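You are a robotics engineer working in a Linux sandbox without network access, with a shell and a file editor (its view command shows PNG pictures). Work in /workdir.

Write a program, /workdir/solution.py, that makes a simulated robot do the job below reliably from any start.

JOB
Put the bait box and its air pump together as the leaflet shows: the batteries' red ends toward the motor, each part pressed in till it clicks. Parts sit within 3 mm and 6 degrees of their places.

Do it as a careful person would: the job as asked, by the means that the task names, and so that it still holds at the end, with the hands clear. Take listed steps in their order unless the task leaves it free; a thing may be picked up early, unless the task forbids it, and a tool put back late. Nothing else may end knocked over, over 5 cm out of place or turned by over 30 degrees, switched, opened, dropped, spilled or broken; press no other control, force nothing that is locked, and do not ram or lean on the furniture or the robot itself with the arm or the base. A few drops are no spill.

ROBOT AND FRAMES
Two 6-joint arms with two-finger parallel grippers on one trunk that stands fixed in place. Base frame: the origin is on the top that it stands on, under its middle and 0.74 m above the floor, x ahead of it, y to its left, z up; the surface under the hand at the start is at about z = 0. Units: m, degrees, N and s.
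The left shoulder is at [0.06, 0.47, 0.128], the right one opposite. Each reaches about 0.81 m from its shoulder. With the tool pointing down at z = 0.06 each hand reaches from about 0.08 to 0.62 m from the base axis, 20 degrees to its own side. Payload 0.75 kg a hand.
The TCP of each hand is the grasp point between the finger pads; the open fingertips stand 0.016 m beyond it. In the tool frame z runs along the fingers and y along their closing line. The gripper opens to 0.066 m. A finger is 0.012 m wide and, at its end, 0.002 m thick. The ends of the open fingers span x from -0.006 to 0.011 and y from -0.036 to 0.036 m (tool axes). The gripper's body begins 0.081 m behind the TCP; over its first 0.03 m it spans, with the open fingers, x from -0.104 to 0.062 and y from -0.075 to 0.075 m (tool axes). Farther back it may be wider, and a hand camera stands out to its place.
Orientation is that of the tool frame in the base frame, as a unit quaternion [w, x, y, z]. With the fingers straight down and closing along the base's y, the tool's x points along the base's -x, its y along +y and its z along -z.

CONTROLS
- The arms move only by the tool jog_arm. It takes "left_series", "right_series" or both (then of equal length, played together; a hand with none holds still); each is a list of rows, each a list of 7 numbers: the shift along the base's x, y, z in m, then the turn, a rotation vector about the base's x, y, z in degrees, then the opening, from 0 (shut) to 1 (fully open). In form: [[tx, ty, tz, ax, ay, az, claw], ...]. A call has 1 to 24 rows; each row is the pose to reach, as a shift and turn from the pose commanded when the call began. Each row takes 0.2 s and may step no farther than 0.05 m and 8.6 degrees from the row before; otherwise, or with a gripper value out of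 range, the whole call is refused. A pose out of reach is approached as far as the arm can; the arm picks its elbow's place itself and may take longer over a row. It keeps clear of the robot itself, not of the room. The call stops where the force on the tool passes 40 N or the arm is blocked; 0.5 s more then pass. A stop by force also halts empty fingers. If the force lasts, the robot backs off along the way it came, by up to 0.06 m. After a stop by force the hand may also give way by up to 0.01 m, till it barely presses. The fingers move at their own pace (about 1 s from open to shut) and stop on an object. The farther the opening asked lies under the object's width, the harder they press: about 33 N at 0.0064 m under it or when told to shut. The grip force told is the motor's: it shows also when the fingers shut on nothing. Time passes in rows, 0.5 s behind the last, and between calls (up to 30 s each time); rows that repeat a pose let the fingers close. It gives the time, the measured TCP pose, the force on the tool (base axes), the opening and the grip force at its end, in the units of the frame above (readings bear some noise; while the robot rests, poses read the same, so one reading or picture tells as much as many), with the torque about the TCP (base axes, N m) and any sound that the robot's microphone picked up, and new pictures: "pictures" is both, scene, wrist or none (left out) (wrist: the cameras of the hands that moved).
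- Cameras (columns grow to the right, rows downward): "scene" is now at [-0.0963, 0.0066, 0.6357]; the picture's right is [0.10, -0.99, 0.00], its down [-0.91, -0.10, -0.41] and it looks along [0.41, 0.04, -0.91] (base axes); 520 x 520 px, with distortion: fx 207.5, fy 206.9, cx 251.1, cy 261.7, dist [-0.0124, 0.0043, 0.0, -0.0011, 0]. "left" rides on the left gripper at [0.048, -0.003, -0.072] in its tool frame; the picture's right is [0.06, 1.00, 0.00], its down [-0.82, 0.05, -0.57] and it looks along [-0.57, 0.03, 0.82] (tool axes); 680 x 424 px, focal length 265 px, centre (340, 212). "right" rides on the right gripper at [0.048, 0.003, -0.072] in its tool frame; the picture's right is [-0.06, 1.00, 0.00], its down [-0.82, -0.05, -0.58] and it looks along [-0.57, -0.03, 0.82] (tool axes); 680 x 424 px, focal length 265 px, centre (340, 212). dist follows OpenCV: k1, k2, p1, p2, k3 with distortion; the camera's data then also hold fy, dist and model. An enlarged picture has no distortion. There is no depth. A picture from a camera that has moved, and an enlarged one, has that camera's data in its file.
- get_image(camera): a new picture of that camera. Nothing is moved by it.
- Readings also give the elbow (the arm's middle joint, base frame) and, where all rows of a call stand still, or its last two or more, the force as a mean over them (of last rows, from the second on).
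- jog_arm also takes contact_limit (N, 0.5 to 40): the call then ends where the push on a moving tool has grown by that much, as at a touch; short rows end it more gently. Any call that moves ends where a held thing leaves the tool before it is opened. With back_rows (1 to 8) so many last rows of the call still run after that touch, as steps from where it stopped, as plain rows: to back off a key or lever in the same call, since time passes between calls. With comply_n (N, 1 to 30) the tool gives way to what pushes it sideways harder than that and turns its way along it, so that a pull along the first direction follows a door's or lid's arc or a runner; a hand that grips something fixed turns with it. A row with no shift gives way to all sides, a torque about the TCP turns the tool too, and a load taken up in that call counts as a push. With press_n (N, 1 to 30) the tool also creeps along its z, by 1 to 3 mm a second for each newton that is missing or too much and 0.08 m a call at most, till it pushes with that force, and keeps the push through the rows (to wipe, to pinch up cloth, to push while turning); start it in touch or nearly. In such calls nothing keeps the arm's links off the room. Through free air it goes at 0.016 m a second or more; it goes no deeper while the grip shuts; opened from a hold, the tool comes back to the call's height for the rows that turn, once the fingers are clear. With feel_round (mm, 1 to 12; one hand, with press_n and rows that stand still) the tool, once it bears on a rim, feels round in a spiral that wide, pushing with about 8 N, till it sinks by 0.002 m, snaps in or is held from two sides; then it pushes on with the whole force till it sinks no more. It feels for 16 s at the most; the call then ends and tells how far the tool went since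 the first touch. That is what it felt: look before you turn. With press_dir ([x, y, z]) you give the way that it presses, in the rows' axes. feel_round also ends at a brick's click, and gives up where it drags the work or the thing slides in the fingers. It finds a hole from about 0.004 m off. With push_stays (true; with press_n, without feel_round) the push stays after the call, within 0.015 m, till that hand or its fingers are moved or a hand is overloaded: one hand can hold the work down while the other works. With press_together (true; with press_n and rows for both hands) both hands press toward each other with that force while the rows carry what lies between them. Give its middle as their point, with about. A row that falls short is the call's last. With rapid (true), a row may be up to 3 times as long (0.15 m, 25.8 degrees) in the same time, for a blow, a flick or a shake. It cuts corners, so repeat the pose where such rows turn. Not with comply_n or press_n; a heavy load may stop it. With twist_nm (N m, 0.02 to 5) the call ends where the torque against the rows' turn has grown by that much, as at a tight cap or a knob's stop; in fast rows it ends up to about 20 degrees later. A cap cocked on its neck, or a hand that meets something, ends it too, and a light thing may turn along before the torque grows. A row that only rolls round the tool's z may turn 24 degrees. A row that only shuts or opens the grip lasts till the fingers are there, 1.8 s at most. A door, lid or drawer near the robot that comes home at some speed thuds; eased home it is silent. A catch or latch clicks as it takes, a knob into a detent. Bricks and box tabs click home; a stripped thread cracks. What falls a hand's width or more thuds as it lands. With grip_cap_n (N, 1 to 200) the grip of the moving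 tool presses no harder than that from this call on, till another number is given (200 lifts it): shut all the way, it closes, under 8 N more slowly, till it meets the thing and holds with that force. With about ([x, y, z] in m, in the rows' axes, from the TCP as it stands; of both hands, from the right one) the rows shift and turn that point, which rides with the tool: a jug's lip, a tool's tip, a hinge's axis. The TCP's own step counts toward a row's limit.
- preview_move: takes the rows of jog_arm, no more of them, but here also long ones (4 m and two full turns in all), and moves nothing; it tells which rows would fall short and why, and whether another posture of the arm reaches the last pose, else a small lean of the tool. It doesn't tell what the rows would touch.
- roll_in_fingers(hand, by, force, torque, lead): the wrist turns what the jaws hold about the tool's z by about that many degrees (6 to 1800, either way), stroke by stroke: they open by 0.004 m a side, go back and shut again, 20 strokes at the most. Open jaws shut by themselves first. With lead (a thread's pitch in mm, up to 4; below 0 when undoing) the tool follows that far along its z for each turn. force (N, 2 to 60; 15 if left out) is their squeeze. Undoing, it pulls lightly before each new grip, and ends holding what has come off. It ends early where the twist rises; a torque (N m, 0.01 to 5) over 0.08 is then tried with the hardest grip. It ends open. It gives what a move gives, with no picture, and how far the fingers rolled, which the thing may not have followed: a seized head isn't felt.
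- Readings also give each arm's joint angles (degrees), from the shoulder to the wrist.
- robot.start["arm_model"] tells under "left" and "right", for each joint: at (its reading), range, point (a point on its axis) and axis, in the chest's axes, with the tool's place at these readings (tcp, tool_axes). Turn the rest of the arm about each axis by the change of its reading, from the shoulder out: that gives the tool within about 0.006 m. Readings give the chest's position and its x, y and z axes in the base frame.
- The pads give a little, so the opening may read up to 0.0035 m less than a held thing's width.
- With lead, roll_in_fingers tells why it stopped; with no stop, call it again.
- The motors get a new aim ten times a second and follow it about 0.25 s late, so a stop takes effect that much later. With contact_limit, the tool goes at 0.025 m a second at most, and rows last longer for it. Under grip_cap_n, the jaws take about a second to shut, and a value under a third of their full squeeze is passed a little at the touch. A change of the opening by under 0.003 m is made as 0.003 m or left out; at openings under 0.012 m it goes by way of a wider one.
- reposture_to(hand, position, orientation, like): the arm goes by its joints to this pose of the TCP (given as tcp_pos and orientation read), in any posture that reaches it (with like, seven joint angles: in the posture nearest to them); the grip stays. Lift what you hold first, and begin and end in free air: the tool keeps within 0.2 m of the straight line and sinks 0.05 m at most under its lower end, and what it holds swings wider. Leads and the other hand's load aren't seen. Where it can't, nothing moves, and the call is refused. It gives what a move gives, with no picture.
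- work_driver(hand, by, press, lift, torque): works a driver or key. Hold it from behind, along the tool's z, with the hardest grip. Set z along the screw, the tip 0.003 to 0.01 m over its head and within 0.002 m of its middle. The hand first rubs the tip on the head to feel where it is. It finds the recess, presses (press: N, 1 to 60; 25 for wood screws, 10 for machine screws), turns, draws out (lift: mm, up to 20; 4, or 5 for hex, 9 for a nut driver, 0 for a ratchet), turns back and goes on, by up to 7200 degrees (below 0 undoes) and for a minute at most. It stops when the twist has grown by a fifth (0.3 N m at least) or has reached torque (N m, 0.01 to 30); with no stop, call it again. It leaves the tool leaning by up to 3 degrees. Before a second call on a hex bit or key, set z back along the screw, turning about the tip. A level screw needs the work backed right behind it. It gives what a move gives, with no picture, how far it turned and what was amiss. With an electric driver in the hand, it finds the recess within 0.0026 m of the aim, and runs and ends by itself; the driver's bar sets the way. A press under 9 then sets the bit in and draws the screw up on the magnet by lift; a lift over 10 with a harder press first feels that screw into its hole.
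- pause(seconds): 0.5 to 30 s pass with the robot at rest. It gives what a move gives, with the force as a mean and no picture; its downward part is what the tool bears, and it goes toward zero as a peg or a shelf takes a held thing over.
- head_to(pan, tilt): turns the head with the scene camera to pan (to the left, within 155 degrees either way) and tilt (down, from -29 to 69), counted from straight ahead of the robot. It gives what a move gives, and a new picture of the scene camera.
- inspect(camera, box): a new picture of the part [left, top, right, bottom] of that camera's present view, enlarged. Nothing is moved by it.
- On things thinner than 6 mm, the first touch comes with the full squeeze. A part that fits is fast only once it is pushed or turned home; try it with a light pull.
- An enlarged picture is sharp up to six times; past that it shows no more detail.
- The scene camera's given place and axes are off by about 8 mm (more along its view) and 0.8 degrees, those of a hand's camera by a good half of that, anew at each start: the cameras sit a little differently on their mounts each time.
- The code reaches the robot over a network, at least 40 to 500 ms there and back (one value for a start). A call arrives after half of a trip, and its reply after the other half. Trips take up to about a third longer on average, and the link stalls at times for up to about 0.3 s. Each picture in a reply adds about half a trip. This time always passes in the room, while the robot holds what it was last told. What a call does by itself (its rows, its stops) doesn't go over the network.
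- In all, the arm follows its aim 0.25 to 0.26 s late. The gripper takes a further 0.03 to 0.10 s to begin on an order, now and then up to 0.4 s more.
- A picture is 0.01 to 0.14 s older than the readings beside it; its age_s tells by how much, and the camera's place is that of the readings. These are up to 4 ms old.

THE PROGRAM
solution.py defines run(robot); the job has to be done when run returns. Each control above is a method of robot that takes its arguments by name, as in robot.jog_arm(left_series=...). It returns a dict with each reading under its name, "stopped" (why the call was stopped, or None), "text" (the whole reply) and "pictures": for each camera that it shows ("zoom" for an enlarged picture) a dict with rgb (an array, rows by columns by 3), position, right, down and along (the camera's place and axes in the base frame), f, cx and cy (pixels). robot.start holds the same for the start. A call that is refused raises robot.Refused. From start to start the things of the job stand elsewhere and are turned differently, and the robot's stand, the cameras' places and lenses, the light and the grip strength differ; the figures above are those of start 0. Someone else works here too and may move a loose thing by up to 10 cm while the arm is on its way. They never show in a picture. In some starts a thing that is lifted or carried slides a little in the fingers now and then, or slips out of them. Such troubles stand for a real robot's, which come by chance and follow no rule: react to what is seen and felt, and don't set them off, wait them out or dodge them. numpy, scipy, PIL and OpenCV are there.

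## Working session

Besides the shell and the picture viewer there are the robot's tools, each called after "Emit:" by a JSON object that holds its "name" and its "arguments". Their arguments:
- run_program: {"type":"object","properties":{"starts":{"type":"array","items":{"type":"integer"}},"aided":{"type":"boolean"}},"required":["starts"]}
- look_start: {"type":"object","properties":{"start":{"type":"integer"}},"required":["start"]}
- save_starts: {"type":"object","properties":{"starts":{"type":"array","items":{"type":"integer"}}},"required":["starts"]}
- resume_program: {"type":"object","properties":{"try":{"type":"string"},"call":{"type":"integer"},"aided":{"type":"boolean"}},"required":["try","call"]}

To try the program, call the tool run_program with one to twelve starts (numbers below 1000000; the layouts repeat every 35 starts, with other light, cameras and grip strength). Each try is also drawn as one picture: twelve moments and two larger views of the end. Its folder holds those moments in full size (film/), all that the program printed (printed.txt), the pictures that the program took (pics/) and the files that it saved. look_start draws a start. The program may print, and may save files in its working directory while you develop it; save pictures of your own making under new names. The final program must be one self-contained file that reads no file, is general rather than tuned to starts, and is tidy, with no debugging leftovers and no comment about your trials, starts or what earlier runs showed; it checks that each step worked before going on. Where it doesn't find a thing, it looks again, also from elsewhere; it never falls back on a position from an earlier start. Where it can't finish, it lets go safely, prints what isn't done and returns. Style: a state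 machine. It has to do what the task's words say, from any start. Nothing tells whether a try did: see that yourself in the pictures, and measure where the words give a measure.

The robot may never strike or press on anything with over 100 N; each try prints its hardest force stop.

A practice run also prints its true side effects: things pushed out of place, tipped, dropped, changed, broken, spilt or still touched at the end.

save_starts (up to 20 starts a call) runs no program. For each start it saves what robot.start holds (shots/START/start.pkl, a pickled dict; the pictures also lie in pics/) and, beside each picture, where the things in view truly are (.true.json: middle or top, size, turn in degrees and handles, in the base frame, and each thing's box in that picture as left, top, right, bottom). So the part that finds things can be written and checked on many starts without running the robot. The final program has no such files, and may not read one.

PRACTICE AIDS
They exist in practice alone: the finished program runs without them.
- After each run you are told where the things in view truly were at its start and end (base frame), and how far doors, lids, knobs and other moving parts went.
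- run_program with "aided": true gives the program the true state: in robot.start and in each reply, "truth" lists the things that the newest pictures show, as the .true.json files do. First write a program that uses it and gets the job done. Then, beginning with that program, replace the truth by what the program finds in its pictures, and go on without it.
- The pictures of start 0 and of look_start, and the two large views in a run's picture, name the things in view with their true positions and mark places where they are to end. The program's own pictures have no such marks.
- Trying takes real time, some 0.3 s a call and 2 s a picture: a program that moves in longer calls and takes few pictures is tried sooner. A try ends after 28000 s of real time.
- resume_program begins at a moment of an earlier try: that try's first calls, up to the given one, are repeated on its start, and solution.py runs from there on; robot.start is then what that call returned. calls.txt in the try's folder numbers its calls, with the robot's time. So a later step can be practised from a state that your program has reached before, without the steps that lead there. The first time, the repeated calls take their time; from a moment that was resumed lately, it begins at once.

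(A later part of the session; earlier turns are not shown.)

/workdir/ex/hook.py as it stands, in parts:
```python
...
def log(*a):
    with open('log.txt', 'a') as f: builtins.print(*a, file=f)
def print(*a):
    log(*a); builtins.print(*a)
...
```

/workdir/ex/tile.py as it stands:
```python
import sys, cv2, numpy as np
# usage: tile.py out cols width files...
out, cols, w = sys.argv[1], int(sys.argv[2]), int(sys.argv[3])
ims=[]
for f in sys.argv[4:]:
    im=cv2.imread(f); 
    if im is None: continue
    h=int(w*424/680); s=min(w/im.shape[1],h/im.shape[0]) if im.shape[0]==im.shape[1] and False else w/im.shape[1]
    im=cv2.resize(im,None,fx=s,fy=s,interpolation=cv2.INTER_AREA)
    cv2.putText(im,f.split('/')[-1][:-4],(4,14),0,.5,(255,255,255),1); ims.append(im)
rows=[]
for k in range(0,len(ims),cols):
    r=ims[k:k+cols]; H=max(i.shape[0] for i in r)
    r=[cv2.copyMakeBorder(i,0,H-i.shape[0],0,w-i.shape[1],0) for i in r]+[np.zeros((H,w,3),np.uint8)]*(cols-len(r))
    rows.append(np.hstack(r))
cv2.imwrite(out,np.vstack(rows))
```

```bash
cd /workdir && sed -n '57,262p' runs/025_start108/log.txt | cut -c1-220 | awk '/^    push/{if($2!="None")p=$0; c++; next} {if(c){print p " (" c ")"; c=0} print}'
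```

```text
== TAKE lid left call 59 t 81 
  hold 1 from [321 411   0]/[  0   0 131] to [151 100  78]/[   0    0 -150] seat
  look 29 scene: lid 0.98/877 d1.1,0.1 x0
  look 30 left: box 0.77/120 d5.1,0.4 x5; lid 0.96/546 d1.7,0.5 x5
  look 31 scene: lid 0.99/767 d1.0,0.0 x0
  look 32 left: lid 0.97/478 d0.4,0.3 x1
  settle 1 [-0.6  0.4 13.4  0.3  0.3  0. ] -> [ 0.3  0.8 -0.7 -0.4 -0.2 -0.2]
  settle 5 [ 0.2  0.8 19.3 -0.4 -0.2 -0.2] -> [ 0.4 -0.3  0.1  0.3 -0.2 -0.1]
  look 33 scene: lid 1.00/766 d1.5,0.1 x0
  look 34 left: lid 0.98/414 d0.4,0.2 x0; cove 1.00/64 d0.9,0.1 x0; batt 0.73/116 d0.8,0.1 x0; NO-plug 0.00/0 d0.0,0.0 x0
== CARRY lid left call 78 t 103 
  look 35 scene: NO-box 0.59/185 d0.8,0.0 x0; lid 0.96/444 d1.2,0.3 x0; plug 1.00/157 d1.2,0.0 x0; batt 0.96/153 d0.1,0.0 x0; batt 0.94/68 d0.5,0.0 x0
  look 36 left: box 0.91/80 d0.9,0.1 x0; lid 0.98/412 d1.2,0.4 x1; cove 0.90/112 d0.9,0.1 x0; pipe 0.86/76 d1.8,0.2 x4
  misfit [ 0.   0.4 56.4] [-2.   1.4 -0.1] in hand [-0.9 -1.7  0.9 -0.7  0.2 -0. ] w 0.0132
== INSERT lid left call 82 t 108 
  settle 5 [-0.1 -0.5 37.3  2.4 -0.2 -0.1] -> [-0.3  0.9 -0.8  0.3 -0.1 -0. ]
  look 37 scene: NO-box 0.57/162 d0.6,0.0 x0; lid 0.99/447 d1.2,0.1 x0; plug 1.00/121 d1.1,0.0 x0; batt 0.96/178 d0.3,0.0 x0
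  look 38 left: lid 0.97/407 d0.4,0.2 x1; cove 1.00/120 d1.0,0.2 x1
  look 39 scene: AGAIN; box 0.74/189 d12.0,0.1 x11; lid 0.99/452 d1.6,0.1 x0; plug 1.00/121 d1.2,0.0 x0; batt 0.95/175 d0.3,0.0 x0
  look 40 left: lid 0.97/405 d0.2,0.1 x0; cove 1.00/120 d0.3,0.0 x0; NO-pipe 0.50/20 d0.0,0.0 x0
  misfit [ 4.3  0.2 18.1] [-0.3 -0.1 -1.7] in hand [-0.8 -1.6  0.7 -0.5  0.3  0. ] w 0.0132
  settle 2 [-3.7 -2.5  7.   0.2  0.2 -1.7] -> [ 0.3 -0.2 -0.1  0.2  0.1  0.3]
    push 5.9 [ 0.6 -0.2  1.5 -0.4 -0.1 -0.1] [0.4, -4.5, 14.3] 0.0134 (7)
  look 41 scene: AGAIN; box 0.78/218 d12.0,0.3 x11; lid 0.99/450 d2.7,2.0 x1; plug 1.00/124 d1.2,0.0 x0; batt 0.97/176 d0.3,0.0 x0
  look 42 left: lid 0.97/390 d1.3,1.3 x6; cove 0.96/108 d0.9,0.1 x0
  misfit [ 0.1 -0.7  3.1] [-1.6  1.7  0.9] in hand [-1.  -2.   0.9  1.4 -1.5  0. ] w 0.0134
== INSERT lid left call 102 t 123 
== PUSH lid left call 102 t 123 
    push 34 [-0.2  0.2  1.  -0.3 -0.1 -0.1] [-1.9, 4.0, 22.8] 0.0136 (13)
  look 43 scene: box 0.74/199 d9.9,0.0 x7; lid 1.00/458 d1.9,0.7 x1; plug 1.00/134 d1.3,0.0 x0; batt 0.94/191 d0.2,0.0 x0
  look 44 left: lid 0.95/363 d1.1,1.6 x8; cove 1.00/100 d1.0,0.1 x0
  misfit [-0.9 -0.2  1.3] [-0.3  1.8  0. ] in hand [-1.3 -2.1  0.6  2.  -3.5 -0.3] w 0.0136
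== CHECK lid left call 120 t 138 
  look 45 left: lid 0.95/581 d0.5,0.1 x0; pump 0.79/444 d0.6,0.1 x0; cove 0.96/368 d0.6,0.0 x0; plug 1.00/136 d0.3,0.0 x0; batt 0.85/160 d0.6,0.1 x1; pipe 0.63/104 d0.2,0.0 x0
  look 46 scene: box 0.65/210 d9.2,0.0 x6; lid 1.00/575 d1.5,0.1 x0; plug 1.00/173 d0.9,0.0 x0; batt 0.95/183 d0.3,0.0 x0
  checked False False [-1.  -0.1  1. ] [-0.3  1.8  0. ]
  TRUTH bait box [147 100  43] y30 t0; bait box lid [151 103 101] y-149 t2; air pump [ 144 -232   20] y-109 t90; battery [156 -20  13] y73 t0; battery [374 -72  13] y9 t0; battery cover [364 202  17] y-25 t0; air pipe [ 
== PRESS lid left call 122 t 138 
  look 47 scene: NO-box 0.57/196 d9.1,0.1 x7; lid 1.00/616 d1.3,0.0 x0; plug 0.94/165 d1.4,0.0 x0; batt 0.98/144 d0.1,0.0 x0
  look 48 left: lid 0.97/518 d0.6,0.1 x1; pump 0.82/452 d0.8,0.0 x0; cove 0.97/372 d0.3,0.1 x0; plug 1.00/164 d0.3,0.0 x0; batt 0.84/152 d0.4,0.0 x1; pipe 0.65/104 d0.3,0.0 x0
  settle 1 [-0.1  1.5 28.   0.1  0.   0. ] -> [ 0.7 -1.   1.6 -0.3 -0.   0.1]
  settle 1 [ 0.7 -1.  15.6 -0.3 -0.   0.1] -> [-0.1 -0.3  0.3 -0.2 -0.1 -0. ]
    push 34 [ 0.2 -0.7  1.1 -0.3 -0.3 -0. ] [-0.3, 3.4, 33.4] 0.0 (14)
== CHECK lid left call 145 t 159 
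  look 49 scene: NO-box 0.47/197 d9.0,0.0 x6; lid 1.00/615 d1.3,0.2 x0; plug 1.00/173 d0.9,0.0 x0; batt 0.97/189 d0.3,0.0 x0
  look 50 left: lid 0.97/531 d0.4,0.2 x0; pump 0.82/460 d0.3,0.0 x0; cove 0.97/372 d0.4,0.0 x0; plug 0.98/184 d0.2,0.0 x0; batt 0.82/148 d0.3,0.0 x0; pipe 0.67/120 d0.1,0.0 x0
  checked False False [-1.1 -0.1  0.8] [-0.3  1.9 -0. ]
  TRUTH bait box [147 100  43] y30 t0; bait box lid [151 103 101] y-149 t2; air pump [ 144 -232   20] y-109 t90; battery [156 -20  13] y73 t0; battery [374 -72  13] y9 t0; battery cover [364 202  17] y-25 t0; air pipe [ 
== PRESS lid left call 147 t 159 
  look 51 left: lid 0.96/538 d0.2,0.2 x0; pump 0.79/508 d0.2,0.0 x0
  look 52 scene: NO-box 0.42/200 d9.7,0.2 x8; lid 1.00/496 d1.0,0.1 x0; plug 1.00/39 d0.8,0.0 x0; batt 0.98/139 d0.3,0.0 x0
  settle 1 [-1.1 -1.  33.2 -0.4  0.4 -0.6] -> [ 0.4 -0.7  1.1  0.   0.1  0.1]
  settle 1 [ 0.4 -0.7 15.1  0.   0.1  0.1] -> [0.1 0.8 0.  0.2 0.1 0.1]
    push 34 [ 0.5  0.4  1.2 -0.4 -0.1  0.1] [-0.3, -1.5, 34.8] 0.0 (14)
== CHECK lid left call 170 t 180 
  look 53 left: lid 0.98/575 d0.4,0.2 x0; pump 0.75/480 d0.7,0.1 x0; cove 1.00/60 d0.3,0.0 x0; pipe 0.61/76 d0.1,0.0 x0
  look 54 scene: NO-box 0.50/213 d8.9,0.5 x6; lid 1.00/496 d1.0,0.2 x0; plug 1.00/76 d0.8,0.0 x0; batt 0.95/186 d0.2,0.0 x0
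  checked False False [-1.1 -0.   0.5] [-0.4  2.   0. ]
  TRUTH bait box [147 100  43] y30 t0; bait box lid [151 103 101] y-149 t2; air pump [ 144 -232   20] y-109 t90; battery [156 -20  13] y73 t0; battery [374 -72  13] y9 t0; battery cover [364 202  17] y-25 t0; air pipe [ 
== CHOOSE lid left call 172 t 180 
  look 55 scene: NO-box 0.37/194 d10.8,0.2 x9; lid 1.00/497 d0.7,0.1 x0; plug 1.00/81 d0.9,0.0 x0; batt 0.94/178 d0.5,0.0 x0
== SEARCH lid left call 173 t 180 
  locate box False 0.1s
  look 56 left: 
  look 57 scene: pump 0.82/392 d3.1,0.1 x1; cove 1.00/384 d0.1,0.0 x0; plug 1.00/192 d0.7,0.0 x0; batt 0.91/196 d0.3,0.0 x0; batt 0.83/156 d0.2,0.0 x0; pipe 0.95/360 d1.8,0.2 x0
  look 58 scene: cove 1.00/384 d0.1,0.0 x0
  look 59 scene: pump 0.84/688 d3.0,0.1 x1; batt 0.78/72 d0.2,0.0 x0; pipe 0.95/360 d1.9,0.1 x0
  locate box False 0.1s
  look 60 scene: 
  locate box False 0.1s
  look 61 scene: 
  locate box False 0.1s
  look 62 scene: 
  look 63 left: cove 0.96/368 d2.0,0.2 x1; plug 0.86/100 d0.9,0.1 x1; batt 0.85/176 d0.6,0.0 x0; pipe 1.00/44 d1.5,0.0 x0
  locate box False 0.0s
  look 64 left: 
  look 65 left: pump 0.85/472 d0.6,0.1 x0; cove 1.00/292 d0.6,0.1 x0; plug 0.96/216 d0.4,0.1 x1; NO-batt 0.47/84 d0.7,0.1 x1; batt 0.90/112 d0.2,0.0 x0; pipe 0.76/200 d0.3,0.1 x0
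  locate box False 0.0s
  look 66 left: 
  look 67 left: cove 0.95/364 d0.8,0.2 x0; plug 0.70/132 d2.1,0.2 x2; batt 0.78/160 d0.5,0.1 x1
  locate box False 0.1s
  look 68 left: 
  look 69 left: pump 0.87/444 d1.0,0.1 x0; cove 1.00/324 d0.6,0.1 x0; plug 0.86/192 d0.4,0.0 x0; batt 0.72/144 d0.1,0.0 x0; NO-pipe 0.50/48 d0.1,0.0 x0
  locate box False 0.0s
  look 70 left: 
  look 71 left: pump 0.78/496 d1.2,0.1 x0; cove 1.00/316 d1.1,0.1 x0; plug 1.00/136 d0.2,0.0 x0; NO-batt 0.19/36 d0.2,0.0 x0; pipe 0.75/160 d0.4,0.1 x0
  locate box False 0.0s
  look 72 left: 
  look 73 left: cove 1.00/384 d0.3,0.1 x0; plug 0.89/156 d0.6,0.1 x0; batt 0.61/120 d1.1,0.1 x1; batt 0.78/156 d0.3,0.0 x0; pipe 0.80/228 d0.5,0.1 x0
  locate box False 0.0s
  look 74 left: 
  look 75 left: cove 0.99/380 d0.9,0.2 x0
  locate box False 0.3s
  look 76 left: 
  look 77 right: pump 0.93/512 d0.6,0.1 x0; cove 1.00/244 d0.4,0.0 x0; plug 0.86/96 d0.2,0.0 x0; batt 0.66/132 d0.2,0.0 x0; pipe 0.97/244 d0.6,0.2 x1
  locate box False 0.1s
  look 78 right: 
  look 79 right: pump 0.94/352 d0.6,0.0 x0; cove 1.00/384 d0.7,0.1 x0; plug 1.00/200 d0.3,0.0 x0; batt 0.84/164 d0.2,0.0 x0; batt 0.94/120 d0.3,0.1 x0
  locate box False 0.3s
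  look 80 right: 
  look 81 right: cove 1.00/80 d1.4,0.1 x0; plug 1.00/140 d0.7,0.1 x0; batt 0.88/172 d0.3,0.0 x0; pipe 0.79/220 d0.6,0.1 x0
  locate box False 0.1s
  look 82 right: 
  look 83 right: pump 0.98/332 d1.1,0.1 x0; cove 1.00/384 d1.4,0.1 x0; plug 0.88/208 d0.3,0.1 x0; batt 0.77/164 d0.6,0.0 x0; pipe 0.94/120 d0.3,0.1 x0
  locate box False 0.0s
  look 84 right: 
  look 85 right: pump 0.86/296 d0.5,0.2 x0; cove 0.89/236 d1.0,0.1 x0; plug 0.97/152 d0.1,0.1 x0; batt 0.89/160 d0.4,0.1 x0; batt 0.86/96 d0.4,0.0 x0
  locate box [151 101   0]/[ 0  0 30] 0.4s
  look 86 right: box 0.81/256 d0.7,0.1 x0
  TRUTH bait box [147 100  43] y30 t0; bait box lid [151 103 101] y-149 t2; air pump [ 144 -232   20] y-109 t90; battery [156 -20  13] y73 t0; battery [374 -72  13] y9 t0; battery cover [364 202  17] y-25 t0; air pipe [ 
== CHECK lid left call 215 t 232 
  look 87 scene: NO-box 0.58/148 d2.1,0.1 x1; lid 1.00/882 d3.2,0.6 x5; cove 1.00/152 d0.5,0.0 x0; plug 0.96/167 d1.3,0.0 x0; batt 0.95/183 d0.1,0.0 x0
  look 88 left: cove 1.00/380 d1.8,0.1 x0
  checked False False [-3.8  0.9  0.7] [-0.2  2.1  0.5]
  TRUTH bait box [147 100  43] y30 t0; bait box lid [151 103 101] y-149 t2; air pump [ 144 -232   20] y-109 t90; battery [156 -20  13] y73 t0; battery [374 -72  13] y9 t0; battery cover [364 202  17] y-25 t0; air pipe [ 
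== CHOOSE lid left call 217 t 232 
  look 89 scene: box 0.66/190 d2.5,0.1 x2; lid 0.99/878 d1.3,0.1 x0; cove 1.00/121 d0.8,0.0 x0; plug 1.00/182 d0.8,0.0 x0; batt 0.97/184 d0.1,0.0 x0
== TAKE lid left call 218 t 232 
  hold 1 from [156 103  79]/[   3    1 -149] to [151 100  78]/[   0    0 -150] seat
  look 90 scene: box 0.67/192 d1.8,0.0 x0; lid 1.00/583 d0.6,0.0 x0; plug 0.98/172 d1.1,0.0 x0; batt 0.96/138 d0.2,0.0 x0
  look 91 left: lid 0.96/554 d1.5,0.3 x2; pump 0.71/360 d0.9,0.1 x0; cove 0.97/372 d0.5,0.1 x0; plug 1.00/148 d0.4,0.1 x1; batt 0.79/148 d0.3,0.1 x0; NO-pipe 0.26/32 d0.2,0.0 x0
  look 92 scene: box 0.65/183 d1.7,0.0 x0; lid 0.99/502 d0.1,0.0 x0; plug 0.98/136 d1.7,0.0 x0; batt 0.98/144 d0.0,0.0 x0
  look 93 left: lid 0.96/472 d1.0,0.1 x1; cove 0.96/348 d0.5,0.1 x0; plug 1.00/56 d0.4,0.1 x0; NO-pipe 0.35/28 d0.6,0.1 x1
  settle 1 [ 0.2 -0.4 16.6  0.1  0.2  0. ] -> [-0.6 -0.1 -0.1 -0.1 -0.1  0.2]
  settle 1 [-1.2 -0.5 19.9 -0.1 -0.1  0.2] -> [-0.9  0.1 -1.2  0.3  0.3 -0. ]
== INSERT lid left call 231 t 254 
  settle 3 [ 3.3  3.3 -0.   1.5 -1.7  0.6] -> [ 0.7  0.5 -0.2  0.1 -0.1  0.2]
  look 94 scene: box 0.62/185 d2.0,0.2 x14; lid 1.00/453 d1.3,0.4 x0; plug 1.00/121 d1.1,0.0 x0; batt 0.95/168 d0.2,0.0 x0
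  look 95 left: lid 0.96/361 d1.6,0.4 x0; cove 1.00/100 d0.5,0.0 x0
  misfit [ 0.7  0.1 16.9] [0.1 0.1 0.2] in hand [-0.9 -0.4 -2.9 -0.5 -0.1 -0.1] w 0.0132
  settle 4 [-0.6 -0.4  5.9 -0.  -0.1  0.2] -> [-0.3  0.3 -0.6  0.2  0.1 -0.2]
    push 5.8 [-0.5  0.9 -0.2  0.1 -0.2 -0. ] [0.6, -0.6, 4.5] 0.0132 (7)
  look 96 scene: box 0.61/136 d7.9,0.4 x11; lid 0.99/447 d1.6,0.4 x0; plug 1.00/103 d1.1,0.0 x0; batt 0.97/191 d0.3,0.0 x0
  look 97 left: lid 0.97/363 d0.5,0.4 x0; cove 1.00/120 d1.0,0.1 x0
  misfit [ 3.8 -1.   1.5] [0.1 0.1 0.4] in hand [-0.9 -0.4 -2.8 -0.4 -0.1 -0. ] w 0.0132
== INSERT lid left call 249 t 266 
== PUSH lid left call 249 t 266 
    push 27.0 [-2.2 -1.  -0.3 -0.2 -0.2 -0.4] [-2.1, -1.7, 20.6] 0.0132 (9)
  call 259 t274 {} stopped: None {'heard': 'snap'} F [-0.1, -3.4, 28.2] w 0.0132
    push 30.5 [-2.3 -1.2 -1.1 -0.2 -0.2 -0.4] [-0.1, -3.4, 28.2] 0.0132 (2)
== CHECK lid left call 263 t 279 
  look 98 scene: NO-box 0.49/161 d9.7,0.6 x9; lid 1.00/578 d3.0,0.3 x3; plug 0.98/168 d1.0,0.0 x0; batt 0.96/199 d0.4,0.0 x0
  look 99 left: lid 0.94/546 d1.0,0.2 x0; pump 0.81/476 d1.3,0.2 x1; cove 0.97/372 d0.7,0.1 x0; plug 1.00/164 d0.3,0.0 x0; batt 0.82/148 d0.2,0.0 x0; NO-pipe 0.25/40 d0.2,0.0 x0
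  checked True True [ 0.5 -0.  -0.8] [-0.3 -0.1 -0.3]
  TRUTH bait box [148 101  43] y30 t0; bait box lid [148 101  97] y-151 t0; air pump [ 144 -232   20] y-109 t90; battery [156 -20  13] y73 t0; battery [374 -72  13] y9 t0; battery cover [364 202  17] y-25 t0; air pipe [ 
== CHOOSE lid left call 265 t 279 
  look 100 scene: pipe 0.91/330 d1.5,0.2 x2
```

```bash
cd /workdir && sed -n '349,470p' runs/025_start108/log.txt | cut -c1-240 | awk '/^    push/{if($2!="None")p=$0; c++; next} {if(c){print p " (" c ")"; c=0} print}'
```

```text
== TAKE battery right call 357 t 367 
  hold 3 from [378 -73  13]/[0 0 9] to [165  64 115]/[   1    0 -151] seat
  look 121 right: NO-box 0.45/36 d0.2,0.1 x0; lid 0.93/112 d0.4,0.0 x0; pump 0.61/88 d3.8,0.6 x18; plug 0.91/84 d0.7,0.1 x0; batt 0.77/160 d0.5,0.1 x0; batt 0.96/194 d0.7,0.2 x1
  look 122 scene: plug 1.00/177 d1.4,0.0 x0; batt 0.92/189 d0.7,0.1 x0
  look 123 scene: plug 1.00/177 d1.4,0.0 x0; batt 0.94/184 d0.9,0.0 x0
  look 124 right: NO-box 0.39/28 d0.8,0.1 x0; lid 0.93/56 d1.2,0.1 x1; batt 0.82/124 d0.2,0.0 x0; batt 0.96/180 d0.4,0.0 x0
  settle 1 [ 1.2 -1.5  9.3 -0.6  0.2  0.1] -> [ 0.8 -0.3  0.5  0.2 -0.2 -0. ]
  settle 2 [ 5.9  0.5 19.8  0.2 -0.2 -0. ] -> [ 0.4 -0.8  0.4 -0.2  0.2  0.2]
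  look 125 right: batt 0.85/107 d1.5,0.5 x0
  look 126 scene: plug 1.00/123 d1.1,0.0 x0; batt 0.80/46 d1.8,0.5 x1
== CARRY battery right call 372 t 383 
  look 127 right: lid 1.00/244 d0.5,0.0 x0; pump 0.72/162 d1.1,0.1 x1; cove 0.94/120 d0.4,0.1 x0; plug 0.98/208 d0.5,0.1 x0; batt 0.82/137 d0.8,0.3 x0
  look 128 scene: box 0.78/188 d1.8,0.0 x0; lid 0.99/560 d1.1,0.0 x0; pump 0.84/294 d1.5,0.1 x1; cove 1.00/48 d0.7,0.0 x0; batt 0.94/193 d0.1,0.0 x0
  misfit [-3.5 -1.  67.2] [ 0.  -1.8 -0.2] in hand [ 0.5  0.1  0.8 -0.4 -0.  -0. ] w 0.0246
== INSERT battery right call 377 t 391 
  settle 2 [ 1.7  2.8 35.1 -3.1  0.3 -0.2] -> [ 0.2 -0.6  0.2  0.3 -0.1  0. ]
  look 129 right: lid 0.99/220 d0.5,0.1 x0; pump 0.64/109 d1.0,0.4 x7; cove 1.00/152 d0.3,0.1 x0; plug 1.00/216 d0.8,0.1 x1; batt 0.76/133 d0.4,0.2 x0
  look 130 scene: box 0.86/207 d1.9,0.1 x0; lid 0.99/535 d1.0,0.0 x0; pump 0.86/230 d0.6,0.1 x0; cove 1.00/107 d0.7,0.0 x0; batt 0.96/196 d0.1,0.0 x0
  misfit [ 1.   0.6 31.9] [-0.   0.3 -0. ] in hand [ 0.2  0.1  0.5 -0.5  0.1  0. ] w 0.0246
  settle 7 [-0.9 -1.   8.   0.2 -0.3 -0. ] -> [-1.2 -0.3  1.3 -0.2  0.2 -0.2]
    push 4.1 [-1.3  0.9 -0.7 -0.  -0.1  0.8] [-0.8, -6.7, 2.1] 0.0249 (8)
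  look 131 right: lid 1.00/138 d0.5,0.2 x0; pump 0.73/213 d0.9,0.3 x1; cove 1.00/104 d0.3,0.0 x0; plug 1.00/220 d0.7,0.1 x1; NO-batt 0.58/101 d2.5,5.7 x3
  look 132 scene: box 0.88/207 d1.4,0.1 x0; lid 0.99/560 d1.1,0.1 x0; pump 0.84/197 d0.3,0.0 x0; cove 1.00/125 d0.7,0.0 x0; batt 0.94/193 d0.1,0.0 x0
  refit battery True [  0.8   0.3   0.1   8.7 -14.9   0.5]
  look 133 right: batt 0.86/150 d0.1,0.1 x0
  misfit [ 1.7 -0.9 11.8] [ 0.  17.4  1.2] in hand [ -1.6  -0.1   0.1  -0.5 -17.1  -0.3] w 0.0246
== INSERT battery right call 399 t 411 dodge [-0.17  0.07 -0.12]
  settle 1 [ -2.4   0.3  11.7   8.4 -14.9   1.7] -> [ 0.9  0.1  1.1  0.1 -0.4 -0.2]
  look 134 right: lid 1.00/203 d0.8,0.2 x1; pump 0.77/309 d0.7,0.2 x1; cove 0.93/220 d1.3,0.2 x3; plug 1.00/92 d0.1,0.0 x0; batt 0.88/120 d0.3,0.0 x0; batt 0.88/171 d1.0,0.9 x0
  look 135 scene: NO-box 0.52/122 d0.4,0.0 x0; lid 1.00/623 d1.8,0.1 x5; pump 0.85/272 d0.9,0.1 x1; cove 1.00/40 d0.6,0.0 x0; plug 0.94/57 d0.7,0.0 x0; batt 0.97/200 d0.2,0.0 x0; NO-batt 0.52/40 d0.3,0.4 x0
  refit battery False [0. 0. 0. 0. 0. 0.]
  look 136 scene: 
  misfit [ 0.2  1.  33.1] [-0.   1.1 -0.8] in hand [ -2.5  -0.1  -0.5  -0.2 -17.9  -0. ] w 0.0246
  settle 7 [-0.2 -1.1  9.2  0.7 -0.8 -0.6] -> [ 1.  -0.6  2.7  0.1 -0.1 -0.2]
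    push 0 [-0.9  1.3 -0.8 -0.2 -0.1  0. ] [5.3, 27.7, 4.0] 0.0246 (5)
  look 137 right: lid 1.00/183 d0.2,0.1 x0; pump 0.75/308 d0.1,0.1 x0; cove 0.96/184 d0.8,0.1 x0; plug 1.00/80 d0.3,0.0 x0; batt 0.79/92 d0.1,0.0 x0; batt 0.86/156 d0.1,0.1 x0
  look 138 scene: NO-box 0.49/112 d1.4,0.1 x0; lid 0.99/595 d1.5,0.2 x1; pump 0.85/294 d2.2,0.1 x0; cove 1.00/62 d0.6,0.0 x0; batt 0.96/196 d0.2,0.0 x0; batt 0.68/44 d0.9,0.1 x0
  misfit [ 0.2 -1.  16.3] [0.  0.1 0.1] in hand [ -2.4  -0.   -0.6  -0.2 -17.9   0. ] w 0.0246
== INSERT battery right call 416 t 424 dodge [-0.17  0.07 -0.12]
== PUSH battery right call 416 t 424 
    push 4.1 [-0.5 -0.   6.3  0.3 -0.1 -0.2] [3.6, 14.8, 11.3] 0.0246 (6)
  call 423 t430 {} stopped: None {'heard': 'snap'} F [4.1, 20.5, 9.8] w 0.0246
    push 4.1 [-0.2 -0.1  1.1  0.3 -0.2 -0.3] [4.1, 20.5, 9.8] 0.0246 (2)
  call 426 t435 {} stopped: None {'right hand out of reach, approached as far as the arm can': 'row 4 (row 4: the arm is stretched; short by 0.006 m and 0.0 degrees)'} F [-1.6, -9.7, -2.9] w 0.0376
  TROUBLE the right arm fell short
== RECOVER battery right call 426 t 435 
== CHOOSE battery right call 428 t 438 
== TAKE battery left call 428 t 438 
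  hold 1 from [166  65 114]/[   1    0 -150] to [166  65 114]/[   1    0 -150] seat
  look 139 left: lid 0.97/413 d0.2,0.2 x0; pump 0.81/603 d1.0,0.2 x1; cove 0.95/364 d0.4,0.0 x0; plug 0.93/108 d0.6,0.0 x0; batt 0.88/92 d0.3,0.0 x0; batt 0.85/203 d1.1,1.6 x0
  look 140 scene: lid 0.99/265 d0.2,0.1 x0; pump 0.89/419 d2.1,0.1 x0; plug 1.00/94 d1.3,0.0 x0; batt 0.98/127 d0.5,0.0 x0; batt 0.88/169 d0.6,0.3 x0
  look 141 left: lid 0.98/330 d0.4,0.1 x0; pump 0.74/488 d0.4,0.1 x0; cove 0.96/272 d0.5,0.1 x0; plug 0.94/124 d0.6,0.1 x1; batt 0.92/88 d0.2,0.0 x0; batt 0.86/189 d0.2,0.1 x0
  look 142 scene: lid 0.99/224 d0.6,0.1 x0; pump 0.90/296 d2.1,0.1 x0; plug 1.00/97 d1.8,0.0 x0; batt 0.98/128 d0.4,0.0 x0; batt 0.84/113 d0.5,0.1 x0
  settle 1 [-0.   0.9 15.9  0.1 -0.2 -0.1] -> [-0.6  1.3  0.5 -0.3 -0.3  0.3]
  settle 3 [-1.1  1.1 20.5 -0.3 -0.3  0.3] -> [-0.1 -0.1 -0.7 -0.   0.2 -0.2]
== INSERT battery left call 444 t 459 
  settle 5 [-0.3  0.9 -3.8  2.1 -0.6 -0.3] -> [-0.4  0.5 -1.9  0.3  0.1  0.2]
  look 143 left: NO-lid 0.47/100 d6.1,0.8 x62; NO-pump 0.10/38 d2.0,0.2 x10; cove 0.83/152 d0.4,0.1 x0; plug 1.00/156 d0.4,0.1 x0; NO-batt 0.19/16 d0.0,0.0 x0; AGAIN; batt 0.68/120 d0.4,0.1 x0
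  look 144 scene: NO-box 0.15/32 d8.9,0.0 x9; NO-lid 0.09/53 d2.3,0.0 x0; NO-pump 0.27/83 d1.3,0.3 x19; plug 0.98/138 d1.3,0.0 x0; batt 0.75/153 d0.1,0.0 x0; NO-batt 0.58/36 d0.4,0.1 x0
  refit battery False [0. 0. 0. 0. 0. 0.]
  look 145 scene: 
  look 146 left: AGAIN; lid 0.68/181 d2.8,0.2 x9; NO-pump 0.12/35 d1.4,0.2 x9; cove 0.87/132 d0.5,0.1 x0; plug 1.00/156 d0.6,0.0 x0; batt 0.69/115 d0.4,0.3 x0
  look 147 scene: NO-box 0.05/12 d2.8,0.0 x1; NO-lid 0.48/247 d9.6,0.4 x73; NO-pump 0.00/0 d0.0,0.0 x0; plug 0.98/138 d1.2,0.0 x0; batt 0.94/138 d0.1,0.0 x0; NO-batt 0.48/25 d0.9,0.2 x2
  refit battery False [0. 0. 0. 0. 0. 0.]
  look 148 scene: 
  misfit [ 16.9 -13.1  23.2] [-0.  -3.7 -0.9] in hand [-1.9 -0.  -2.6  0.4  3.9  0. ] w 0.0246
  settle 3 [-21.5   2.4  -1.6  -1.7   3.3  -0.9] -> [ 0.4 -0.2 -0.5 -0.  -0.3 -0.2]
    push 6 [ 0.5 -0.1  9.2 -0.5 -0.1 -0.1] [0.5, 2.2, 0.6] 0.0244 (4)
  look 149 left: NO-lid 0.01/2 d1.8,0.6 x1; NO-pump 0.14/42 d2.2,1.2 x2; NO-cove 0.19/28 d1.9,0.2 x3; plug 0.92/196 d0.6,0.1 x0; batt 0.68/115 d0.3,0.1 x0
  look 150 scene: NO-box 0.52/99 d6.9,2.6 x16; NO-lid 0.35/135 d11.1,0.2 x30; NO-pump 0.19/49 d2.7,0.3 x2; plug 1.00/178 d1.0,0.0 x0; NO-batt 0.22/33 d0.3,0.0 x0; NO-batt 0.52/30 d1.2,0.3 x3
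  refit battery False [0. 0. 0. 0. 0. 0.]
  look 151 scene: 
  look 152 left: AGAIN; lid 0.69/175 d17.6,0.1 x11; NO-pump 0.08/21 d0.8,0.1 x2; NO-cove 0.25/28 d2.1,0.2 x4; plug 0.89/188 d0.6,0.0 x0; batt 0.67/109 d0.5,0.2 x0
  look 153 scene: NO-box 0.05/12 d1.3,0.1 x1; NO-lid 0.12/48 d6.8,0.5 x14; NO-pump 0.00/0 d0.0,0.0 x0; plug 1.00/178 d1.0,0.0 x0; NO-batt 0.31/33 d0.1,0.0 x0; NO-batt 0.30/15 d1.1,0.2 x3
  refit battery False [0. 0. 0. 0. 0. 0.]
  look 154 scene: 
  misfit [ 16.2 -13.2  21.8] [ 0.  -0.  -0.5] in hand [-1.5 -0.  -2.2  0.4  3.8  0.2] w 0.0244
== INSERT battery left call 465 t 476 dodge [ 0.13 -0.04  0.1 ]
  settle 3 [-21.5   4.2  -0.2  -0.2  -0.1  -0.6] -> [0.6 0.7 0.7 0.2 0.  0.2]
  look 155 left: NO-lid 0.00/0 d0.0,0.0 x0; NO-pump 0.07/23 d1.9,0.5 x8; NO-cove 0.34/40 d1.5,0.2 x2; plug 0.68/120 d0.7,0.0 x0; batt 0.74/126 d0.6,0.3 x0
  look 156 scene: NO-box 0.13/28 d6.0,0.0 x11; NO-lid 0.07/41 d2.7,0.2 x9; NO-pump 0.14/43 d4.8,0.8 x22; cove 0.92/42 d0.7,0.0 x0; plug 0.93/162 d1.2,0.0 x0; NO-batt 0.29/32 d0.0,0.0 x0; NO-batt 0.58/38 d1.2,0.4 x3
  refit battery False [0. 0. 0. 0. 0. 0.]
  look 157 scene: 
  look 158 left: AGAIN; lid 0.68/184 d13.7,0.1 x7; NO-pump 0.04/10 d0.2,0.0 x0; NO-cove 0.44/28 d2.1,0.2 x4; plug 1.00/112 d0.5,0.0 x1; batt 0.68/115 d0.4,0.2 x0
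  look 159 scene: NO-box 0.05/9 d3.0,0.2 x1; NO-lid 0.12/58 d4.0,0.7 x31; NO-pump 0.00/0 d0.0,0.0 x0; plug 0.96/159 d1.0,0.0 x0; NO-batt 0.22/32 d0.0,0.0 x0; NO-batt 0.59/33 d1.5,0.4 x6
  refit battery False [0. 0. 0. 0. 0. 0.]
  look 160 scene: 
  misfit [ 18.4 -15.4  24.6] [-0.  -0.  -0.8] in hand [-1.6 -0.  -2.4  0.4  4.   0.3] w 0.0244
  settle 1 [-23.8   3.3   0.4   0.    0.1  -1. ] -> [-0.3  0.2  0.3  0.2  0.2 -0.2]
    push 5.7 [ 2.7 -1.6  7.9 -0.7 -0.4  0.2] [2.4, -1.1, 9.7] 0.0244 (5)
  look 161 left: NO-lid 0.56/121 d6.9,2.1 x26; NO-pump 0.14/49 d2.6,1.1 x4; NO-cove 0.35/24 d1.4,0.2 x2; NO-plug 0.52/88 d0.5,0.0 x0; batt 0.75/128 d1.2,0.8 x0
  look 162 scene: NO-box 0.30/80 d3.8,2.6 x8; NO-lid 0.04/24 d3.2,0.7 x4; NO-pump 0.06/19 d3.3,1.6 x6; cove 1.00/66 d0.5,0.0 x0; plug 0.67/108 d1.1,0.0 x0; NO-batt 0.14/20 d0.2,0.0 x0; NO-batt 0.55/41 d1.1,0.2 x2
  refit battery False [0. 0. 0. 0. 0. 0.]
  look 163 scene: 
  look 164 left: NO-lid 0.55/120 d7.2,2.6 x1; NO-pump 0.31/104 d13.3,1.6 x14; NO-cove 0.53/36 d1.2,0.1 x1; NO-plug 0.54/88 d1.0,0.1 x2; batt 0.75/128 d0.2,0.0 x0
  look 165 scene: NO-box 0.46/131 d17.2,2.8 x8; NO-lid 0.14/34 d12.9,0.4 x4; NO-pump 0.21/22 d14.0,1.7 x4; cove 1.00/66 d0.5,0.0 x0; plug 0.65/105 d1.1,0.0 x0; NO-batt 0.14/20 d0.3,0.0 x0; NO-batt 0.48/33 d1.3,0.2 x3
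  refit battery False [0. 0. 0. 0. 0. 0.]
  look 166 scene: 
```

```bash
cd /workdir && R=runs/025_start108 && python3 ex/tile.py v/a.png 3 600 $R/o035.jpg $R/o036.jpg $R/o037.jpg $R/o039.jpg $R/o041.jpg $R/o046.jpg && sed -n '31,56p' $R/log.txt | cut -c1-220 | grep -v "^    push"
```

```text
== CHOOSE   call 26 t 43 
== TAKE box left call 26 t 43 
  hold 14 from [176 147   0]/[ 0  0 15] to [150 100   0]/[ 0  0 30] table
  look 19 scene: box 0.96/532 d1.3,0.2 x1; plug 1.00/56 d0.6,0.0 x0
  look 20 left: box 1.00/336 d3.1,0.2 x2; lid 1.00/52 d0.9,0.2 x0; cove 0.95/244 d1.3,0.1 x0; plug 1.00/64 d0.5,0.1 x0; NO-batt 0.56/36 d0.3,0.0 x0
  look 21 scene: box 0.96/502 d1.5,0.1 x1
  look 22 left: box 0.98/236 d1.1,0.0 x1; cove 1.00/124 d0.3,0.0 x0; plug 1.00/96 d0.4,0.1 x0; batt 0.67/37 d0.4,0.1 x0
  settle 2 [-0.2 -1.1 15.1 -0.1  0.1  0.2] -> [ 0.4 -0.1 -0.9  0.2 -0.1  0.4]
  settle 1 [ 0.4 -0.1 19.1  0.2 -0.1  0.4] -> [ 0.1  0.4  1.   0.   0.  -0. ]
  look 23 scene: box 1.00/562 d2.7,0.3 x0
  look 24 left: box 1.00/125 d0.6,0.1 x0; lid 1.00/88 d1.3,0.2 x0; plug 1.00/140 d0.4,0.0 x0; NO-batt 0.56/33 d0.1,0.0 x0
== CARRY box left call 42 t 66 
== SET_DOWN box left call 44 t 68 
  look 25 scene: box 0.98/566 d1.1,0.7 x0; plug 1.00/97 d1.4,0.0 x0; batt 0.98/164 d0.5,0.0 x0
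  look 26 left: box 0.98/137 d0.5,0.2 x0; cove 0.82/36 d0.5,0.1 x0; plug 0.97/148 d0.5,0.1 x0; batt 0.91/111 d0.5,0.2 x0; batt 0.74/56 d0.9,0.1 x1
  settle 2 [-0.7  1.5 53.3 -0.4 -0.1  0.2] -> [-0.3  1.1 -0.5 -0.   0.1  0. ]
  look 27 scene: box 0.80/560 d0.9,0.2 x0; plug 1.00/60 d0.9,0.0 x0; batt 0.93/203 d0.4,0.1 x0
  look 28 left: box 1.00/332 d0.8,0.0 x0; lid 0.92/224 d3.2,0.2 x4; cove 0.97/372 d1.0,0.1 x3; plug 0.96/108 d0.5,0.0 x0; batt 0.94/131 d0.6,0.1 x0
  TRUTH bait box [147 100  43] y30 t0; bait box lid [316 411  19] y131 t0; air pump [ 144 -232   20] y-109 t90; battery [156 -20  13] y73 t0; battery [374 -72  13] y9 t0; battery cover [364 202  17] y-25 t0; air pipe [ 3
== CHOOSE box left call 59 t 81 
```

View /workdir/v/a.png

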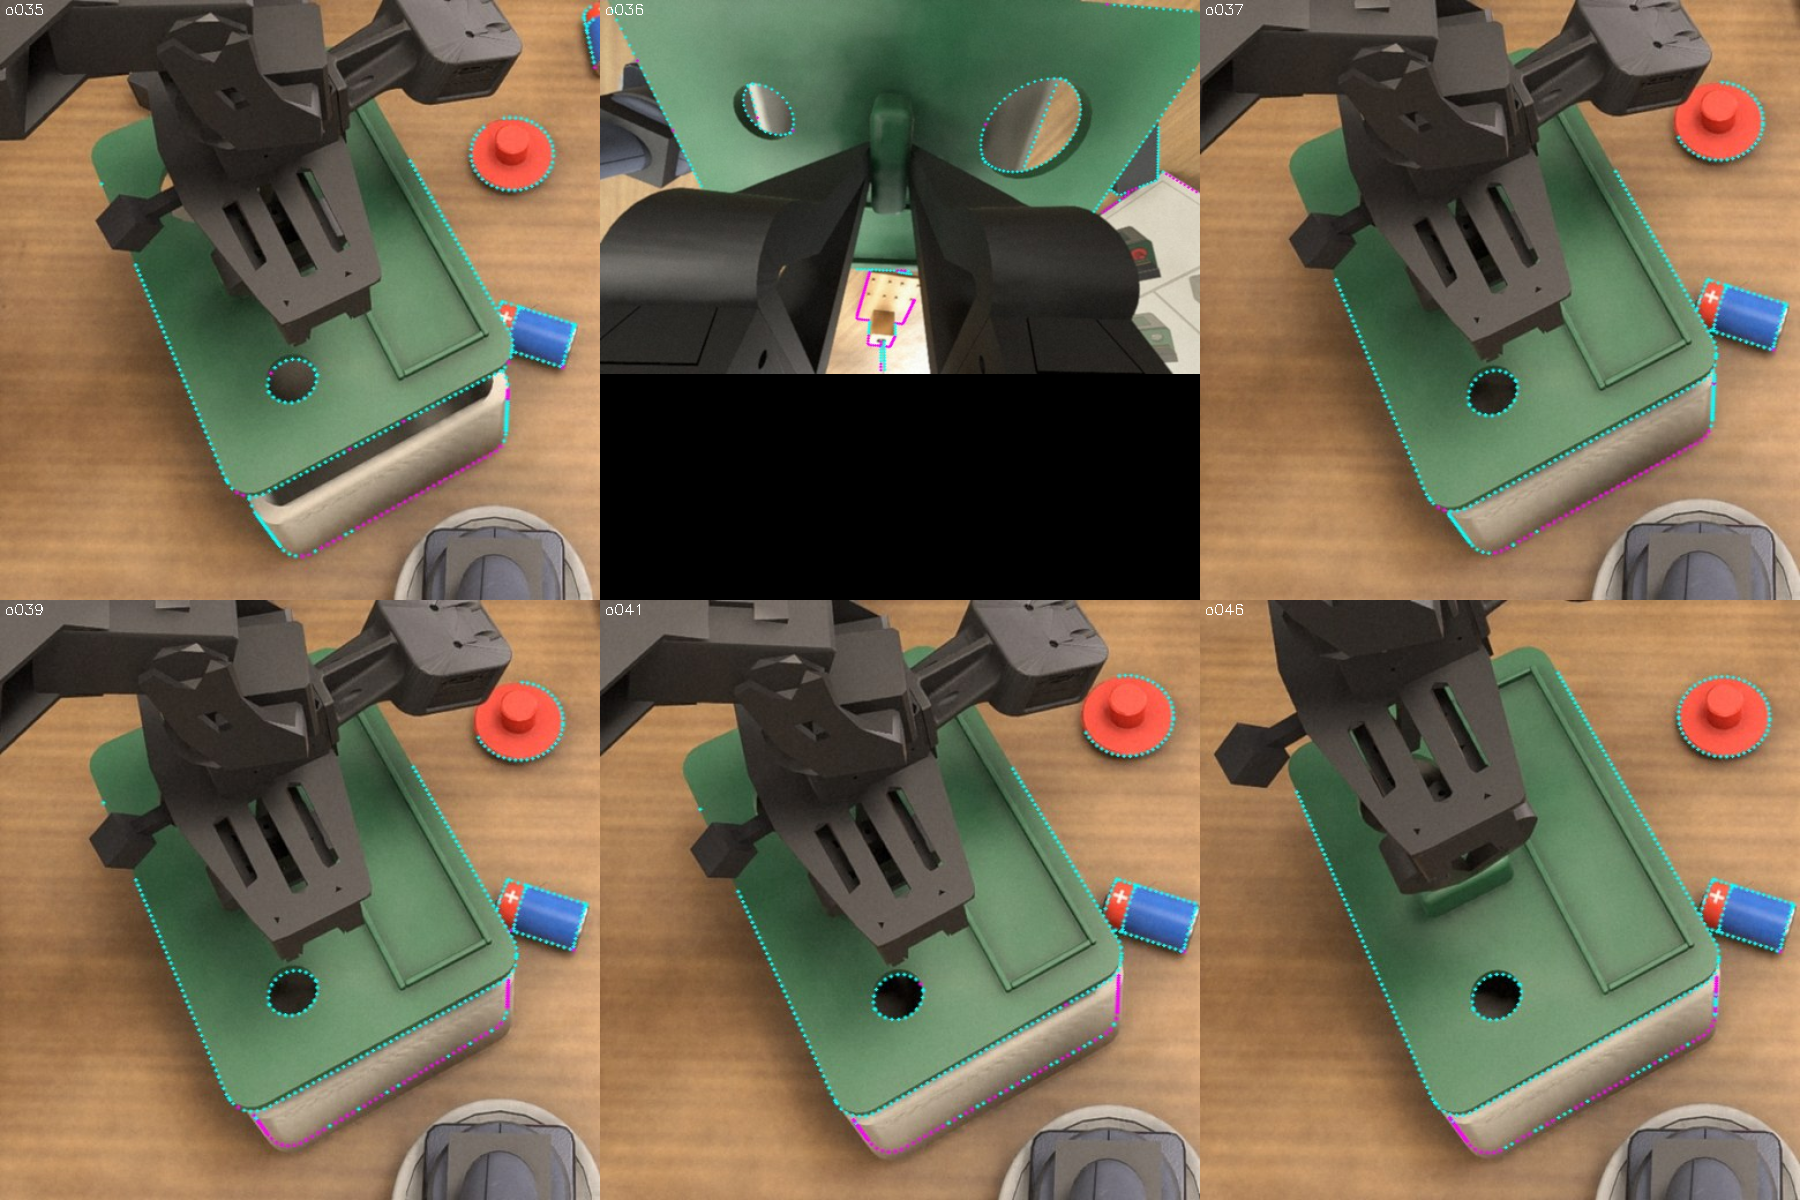

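```bash
cd /workdir && cat > ex/st1.py <<'E'
import re,glob,collections,sys
rows=[]
for f in sorted(glob.glob('runs/02[345]_start*/log.txt')):
    state=''
    for line in open(f):
        if line.startswith('=='): state=' '.join(line.split()[1:3])
        m=re.match(r'\s+look (\d+) (\w+):(.*)',line)
        if not m: continue
        for n in m[3].split(';'):
            k=re.match(r'\s*(NO-)?(\w+) ([\d.]+)/(\d+) d([\d.]+),([\d.]+) x(\d+)',n)
            if k: rows.append((f.split('/')[1],state,int(m[1]),m[2],not k[1],k[2],float(k[3]),int(k[4]),float(k[5]),float(k[6]),int(k[7])))
print(len(rows))
for r in rows:
    if r[4] and r[8]>4.5 and r[6]<0.85 and not (r[0]=='025_start108' and r[2]>140) and 'SURVEY' not in r[1]: print(*r)
import numpy as np
for name in 'box lid pump cove plug batt pipe'.split():
    for cam in ('scene','hand'):
        s=np.array([r[6] for r in rows if r[5]==name and (r[3]=='scene')==(cam=='scene') and not (r[0]=='025_start108' and r[2]>140)])
        print(name,cam,len(s),np.histogram(s,[0,.3,.4,.5,.6,.7,.8,.9,1.01])[0])
E
python3 ex/st1.py
```

```text
17971
023_start72 TAKE pump 77 right True pump 0.83 783 6.0 0.7 7
023_start72 TAKE pipe 162 scene True pipe 0.71 292 5.6 1.5 0
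023_start74 TAKE pipe 156 scene True pipe 0.64 263 5.7 1.6 0
023_start75 TAKE pump 34 right True box 0.83 60 6.1 0.8 2
023_start77 TAKE pump 33 right True box 0.79 212 7.7 0.3 12
023_start77 TAKE pump 35 right True box 0.71 164 6.1 0.4 15
023_start79 TAKE pipe 119 scene True pipe 0.76 303 4.9 1.3 0
023_start80 TAKE pipe 119 scene True pipe 0.73 228 5.2 1.7 0
024_start91 TAKE cover 126 left True box 0.8 112 7.9 0.9 18
024_start92 TAKE pipe 217 left True pipe 0.79 408 5.5 1.9 3
025_start108 TAKE lid 30 left True box 0.77 120 5.1 0.4 5
025_start108 INSERT lid 39 scene True box 0.74 189 12.0 0.1 11
025_start108 INSERT lid 41 scene True box 0.78 218 12.0 0.3 11
025_start108 PUSH lid 43 scene True box 0.74 199 9.9 0.0 7
025_start108 CHECK lid 46 scene True box 0.65 210 9.2 0.0 6
025_start108 INSERT lid 96 scene True box 0.61 136 7.9 0.4 11
025_start113 TAKE pipe 131 scene True pipe 0.76 281 5.7 1.6 0
box scene 1595 [  10    6   13   34   52   90  268 1122]
box hand 753 [ 24   6  12  16  29  55  98 513]
lid scene 1901 [   4    0    0    0    0    1    6 1890]
lid hand 1759 [  25    2    2    1    4    5   50 1670]
pump scene 1545 [   1    0    0    0    5   46  388 1105]
pump hand 1273 [ 16   3   4   3  18 131 553 545]
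cove scene 967 [  3   0   1   0   3  20  63 877]
cove hand 1275 [  16    3   10   12   22   19   66 1127]
plug scene 853 [  2   0   0   0   3   9  50 789]
plug hand 1074 [ 14   0   2   4  12  20 116 906]
batt scene 1249 [ 12   8  13  18  52 116 306 724]
batt hand 1552 [ 31  15  17  27  49 176 437 800]
pipe scene 618 [ 13   6   1   1   5  16  57 519]
pipe hand 625 [ 32   4   6  16  22  44  85 416]
```

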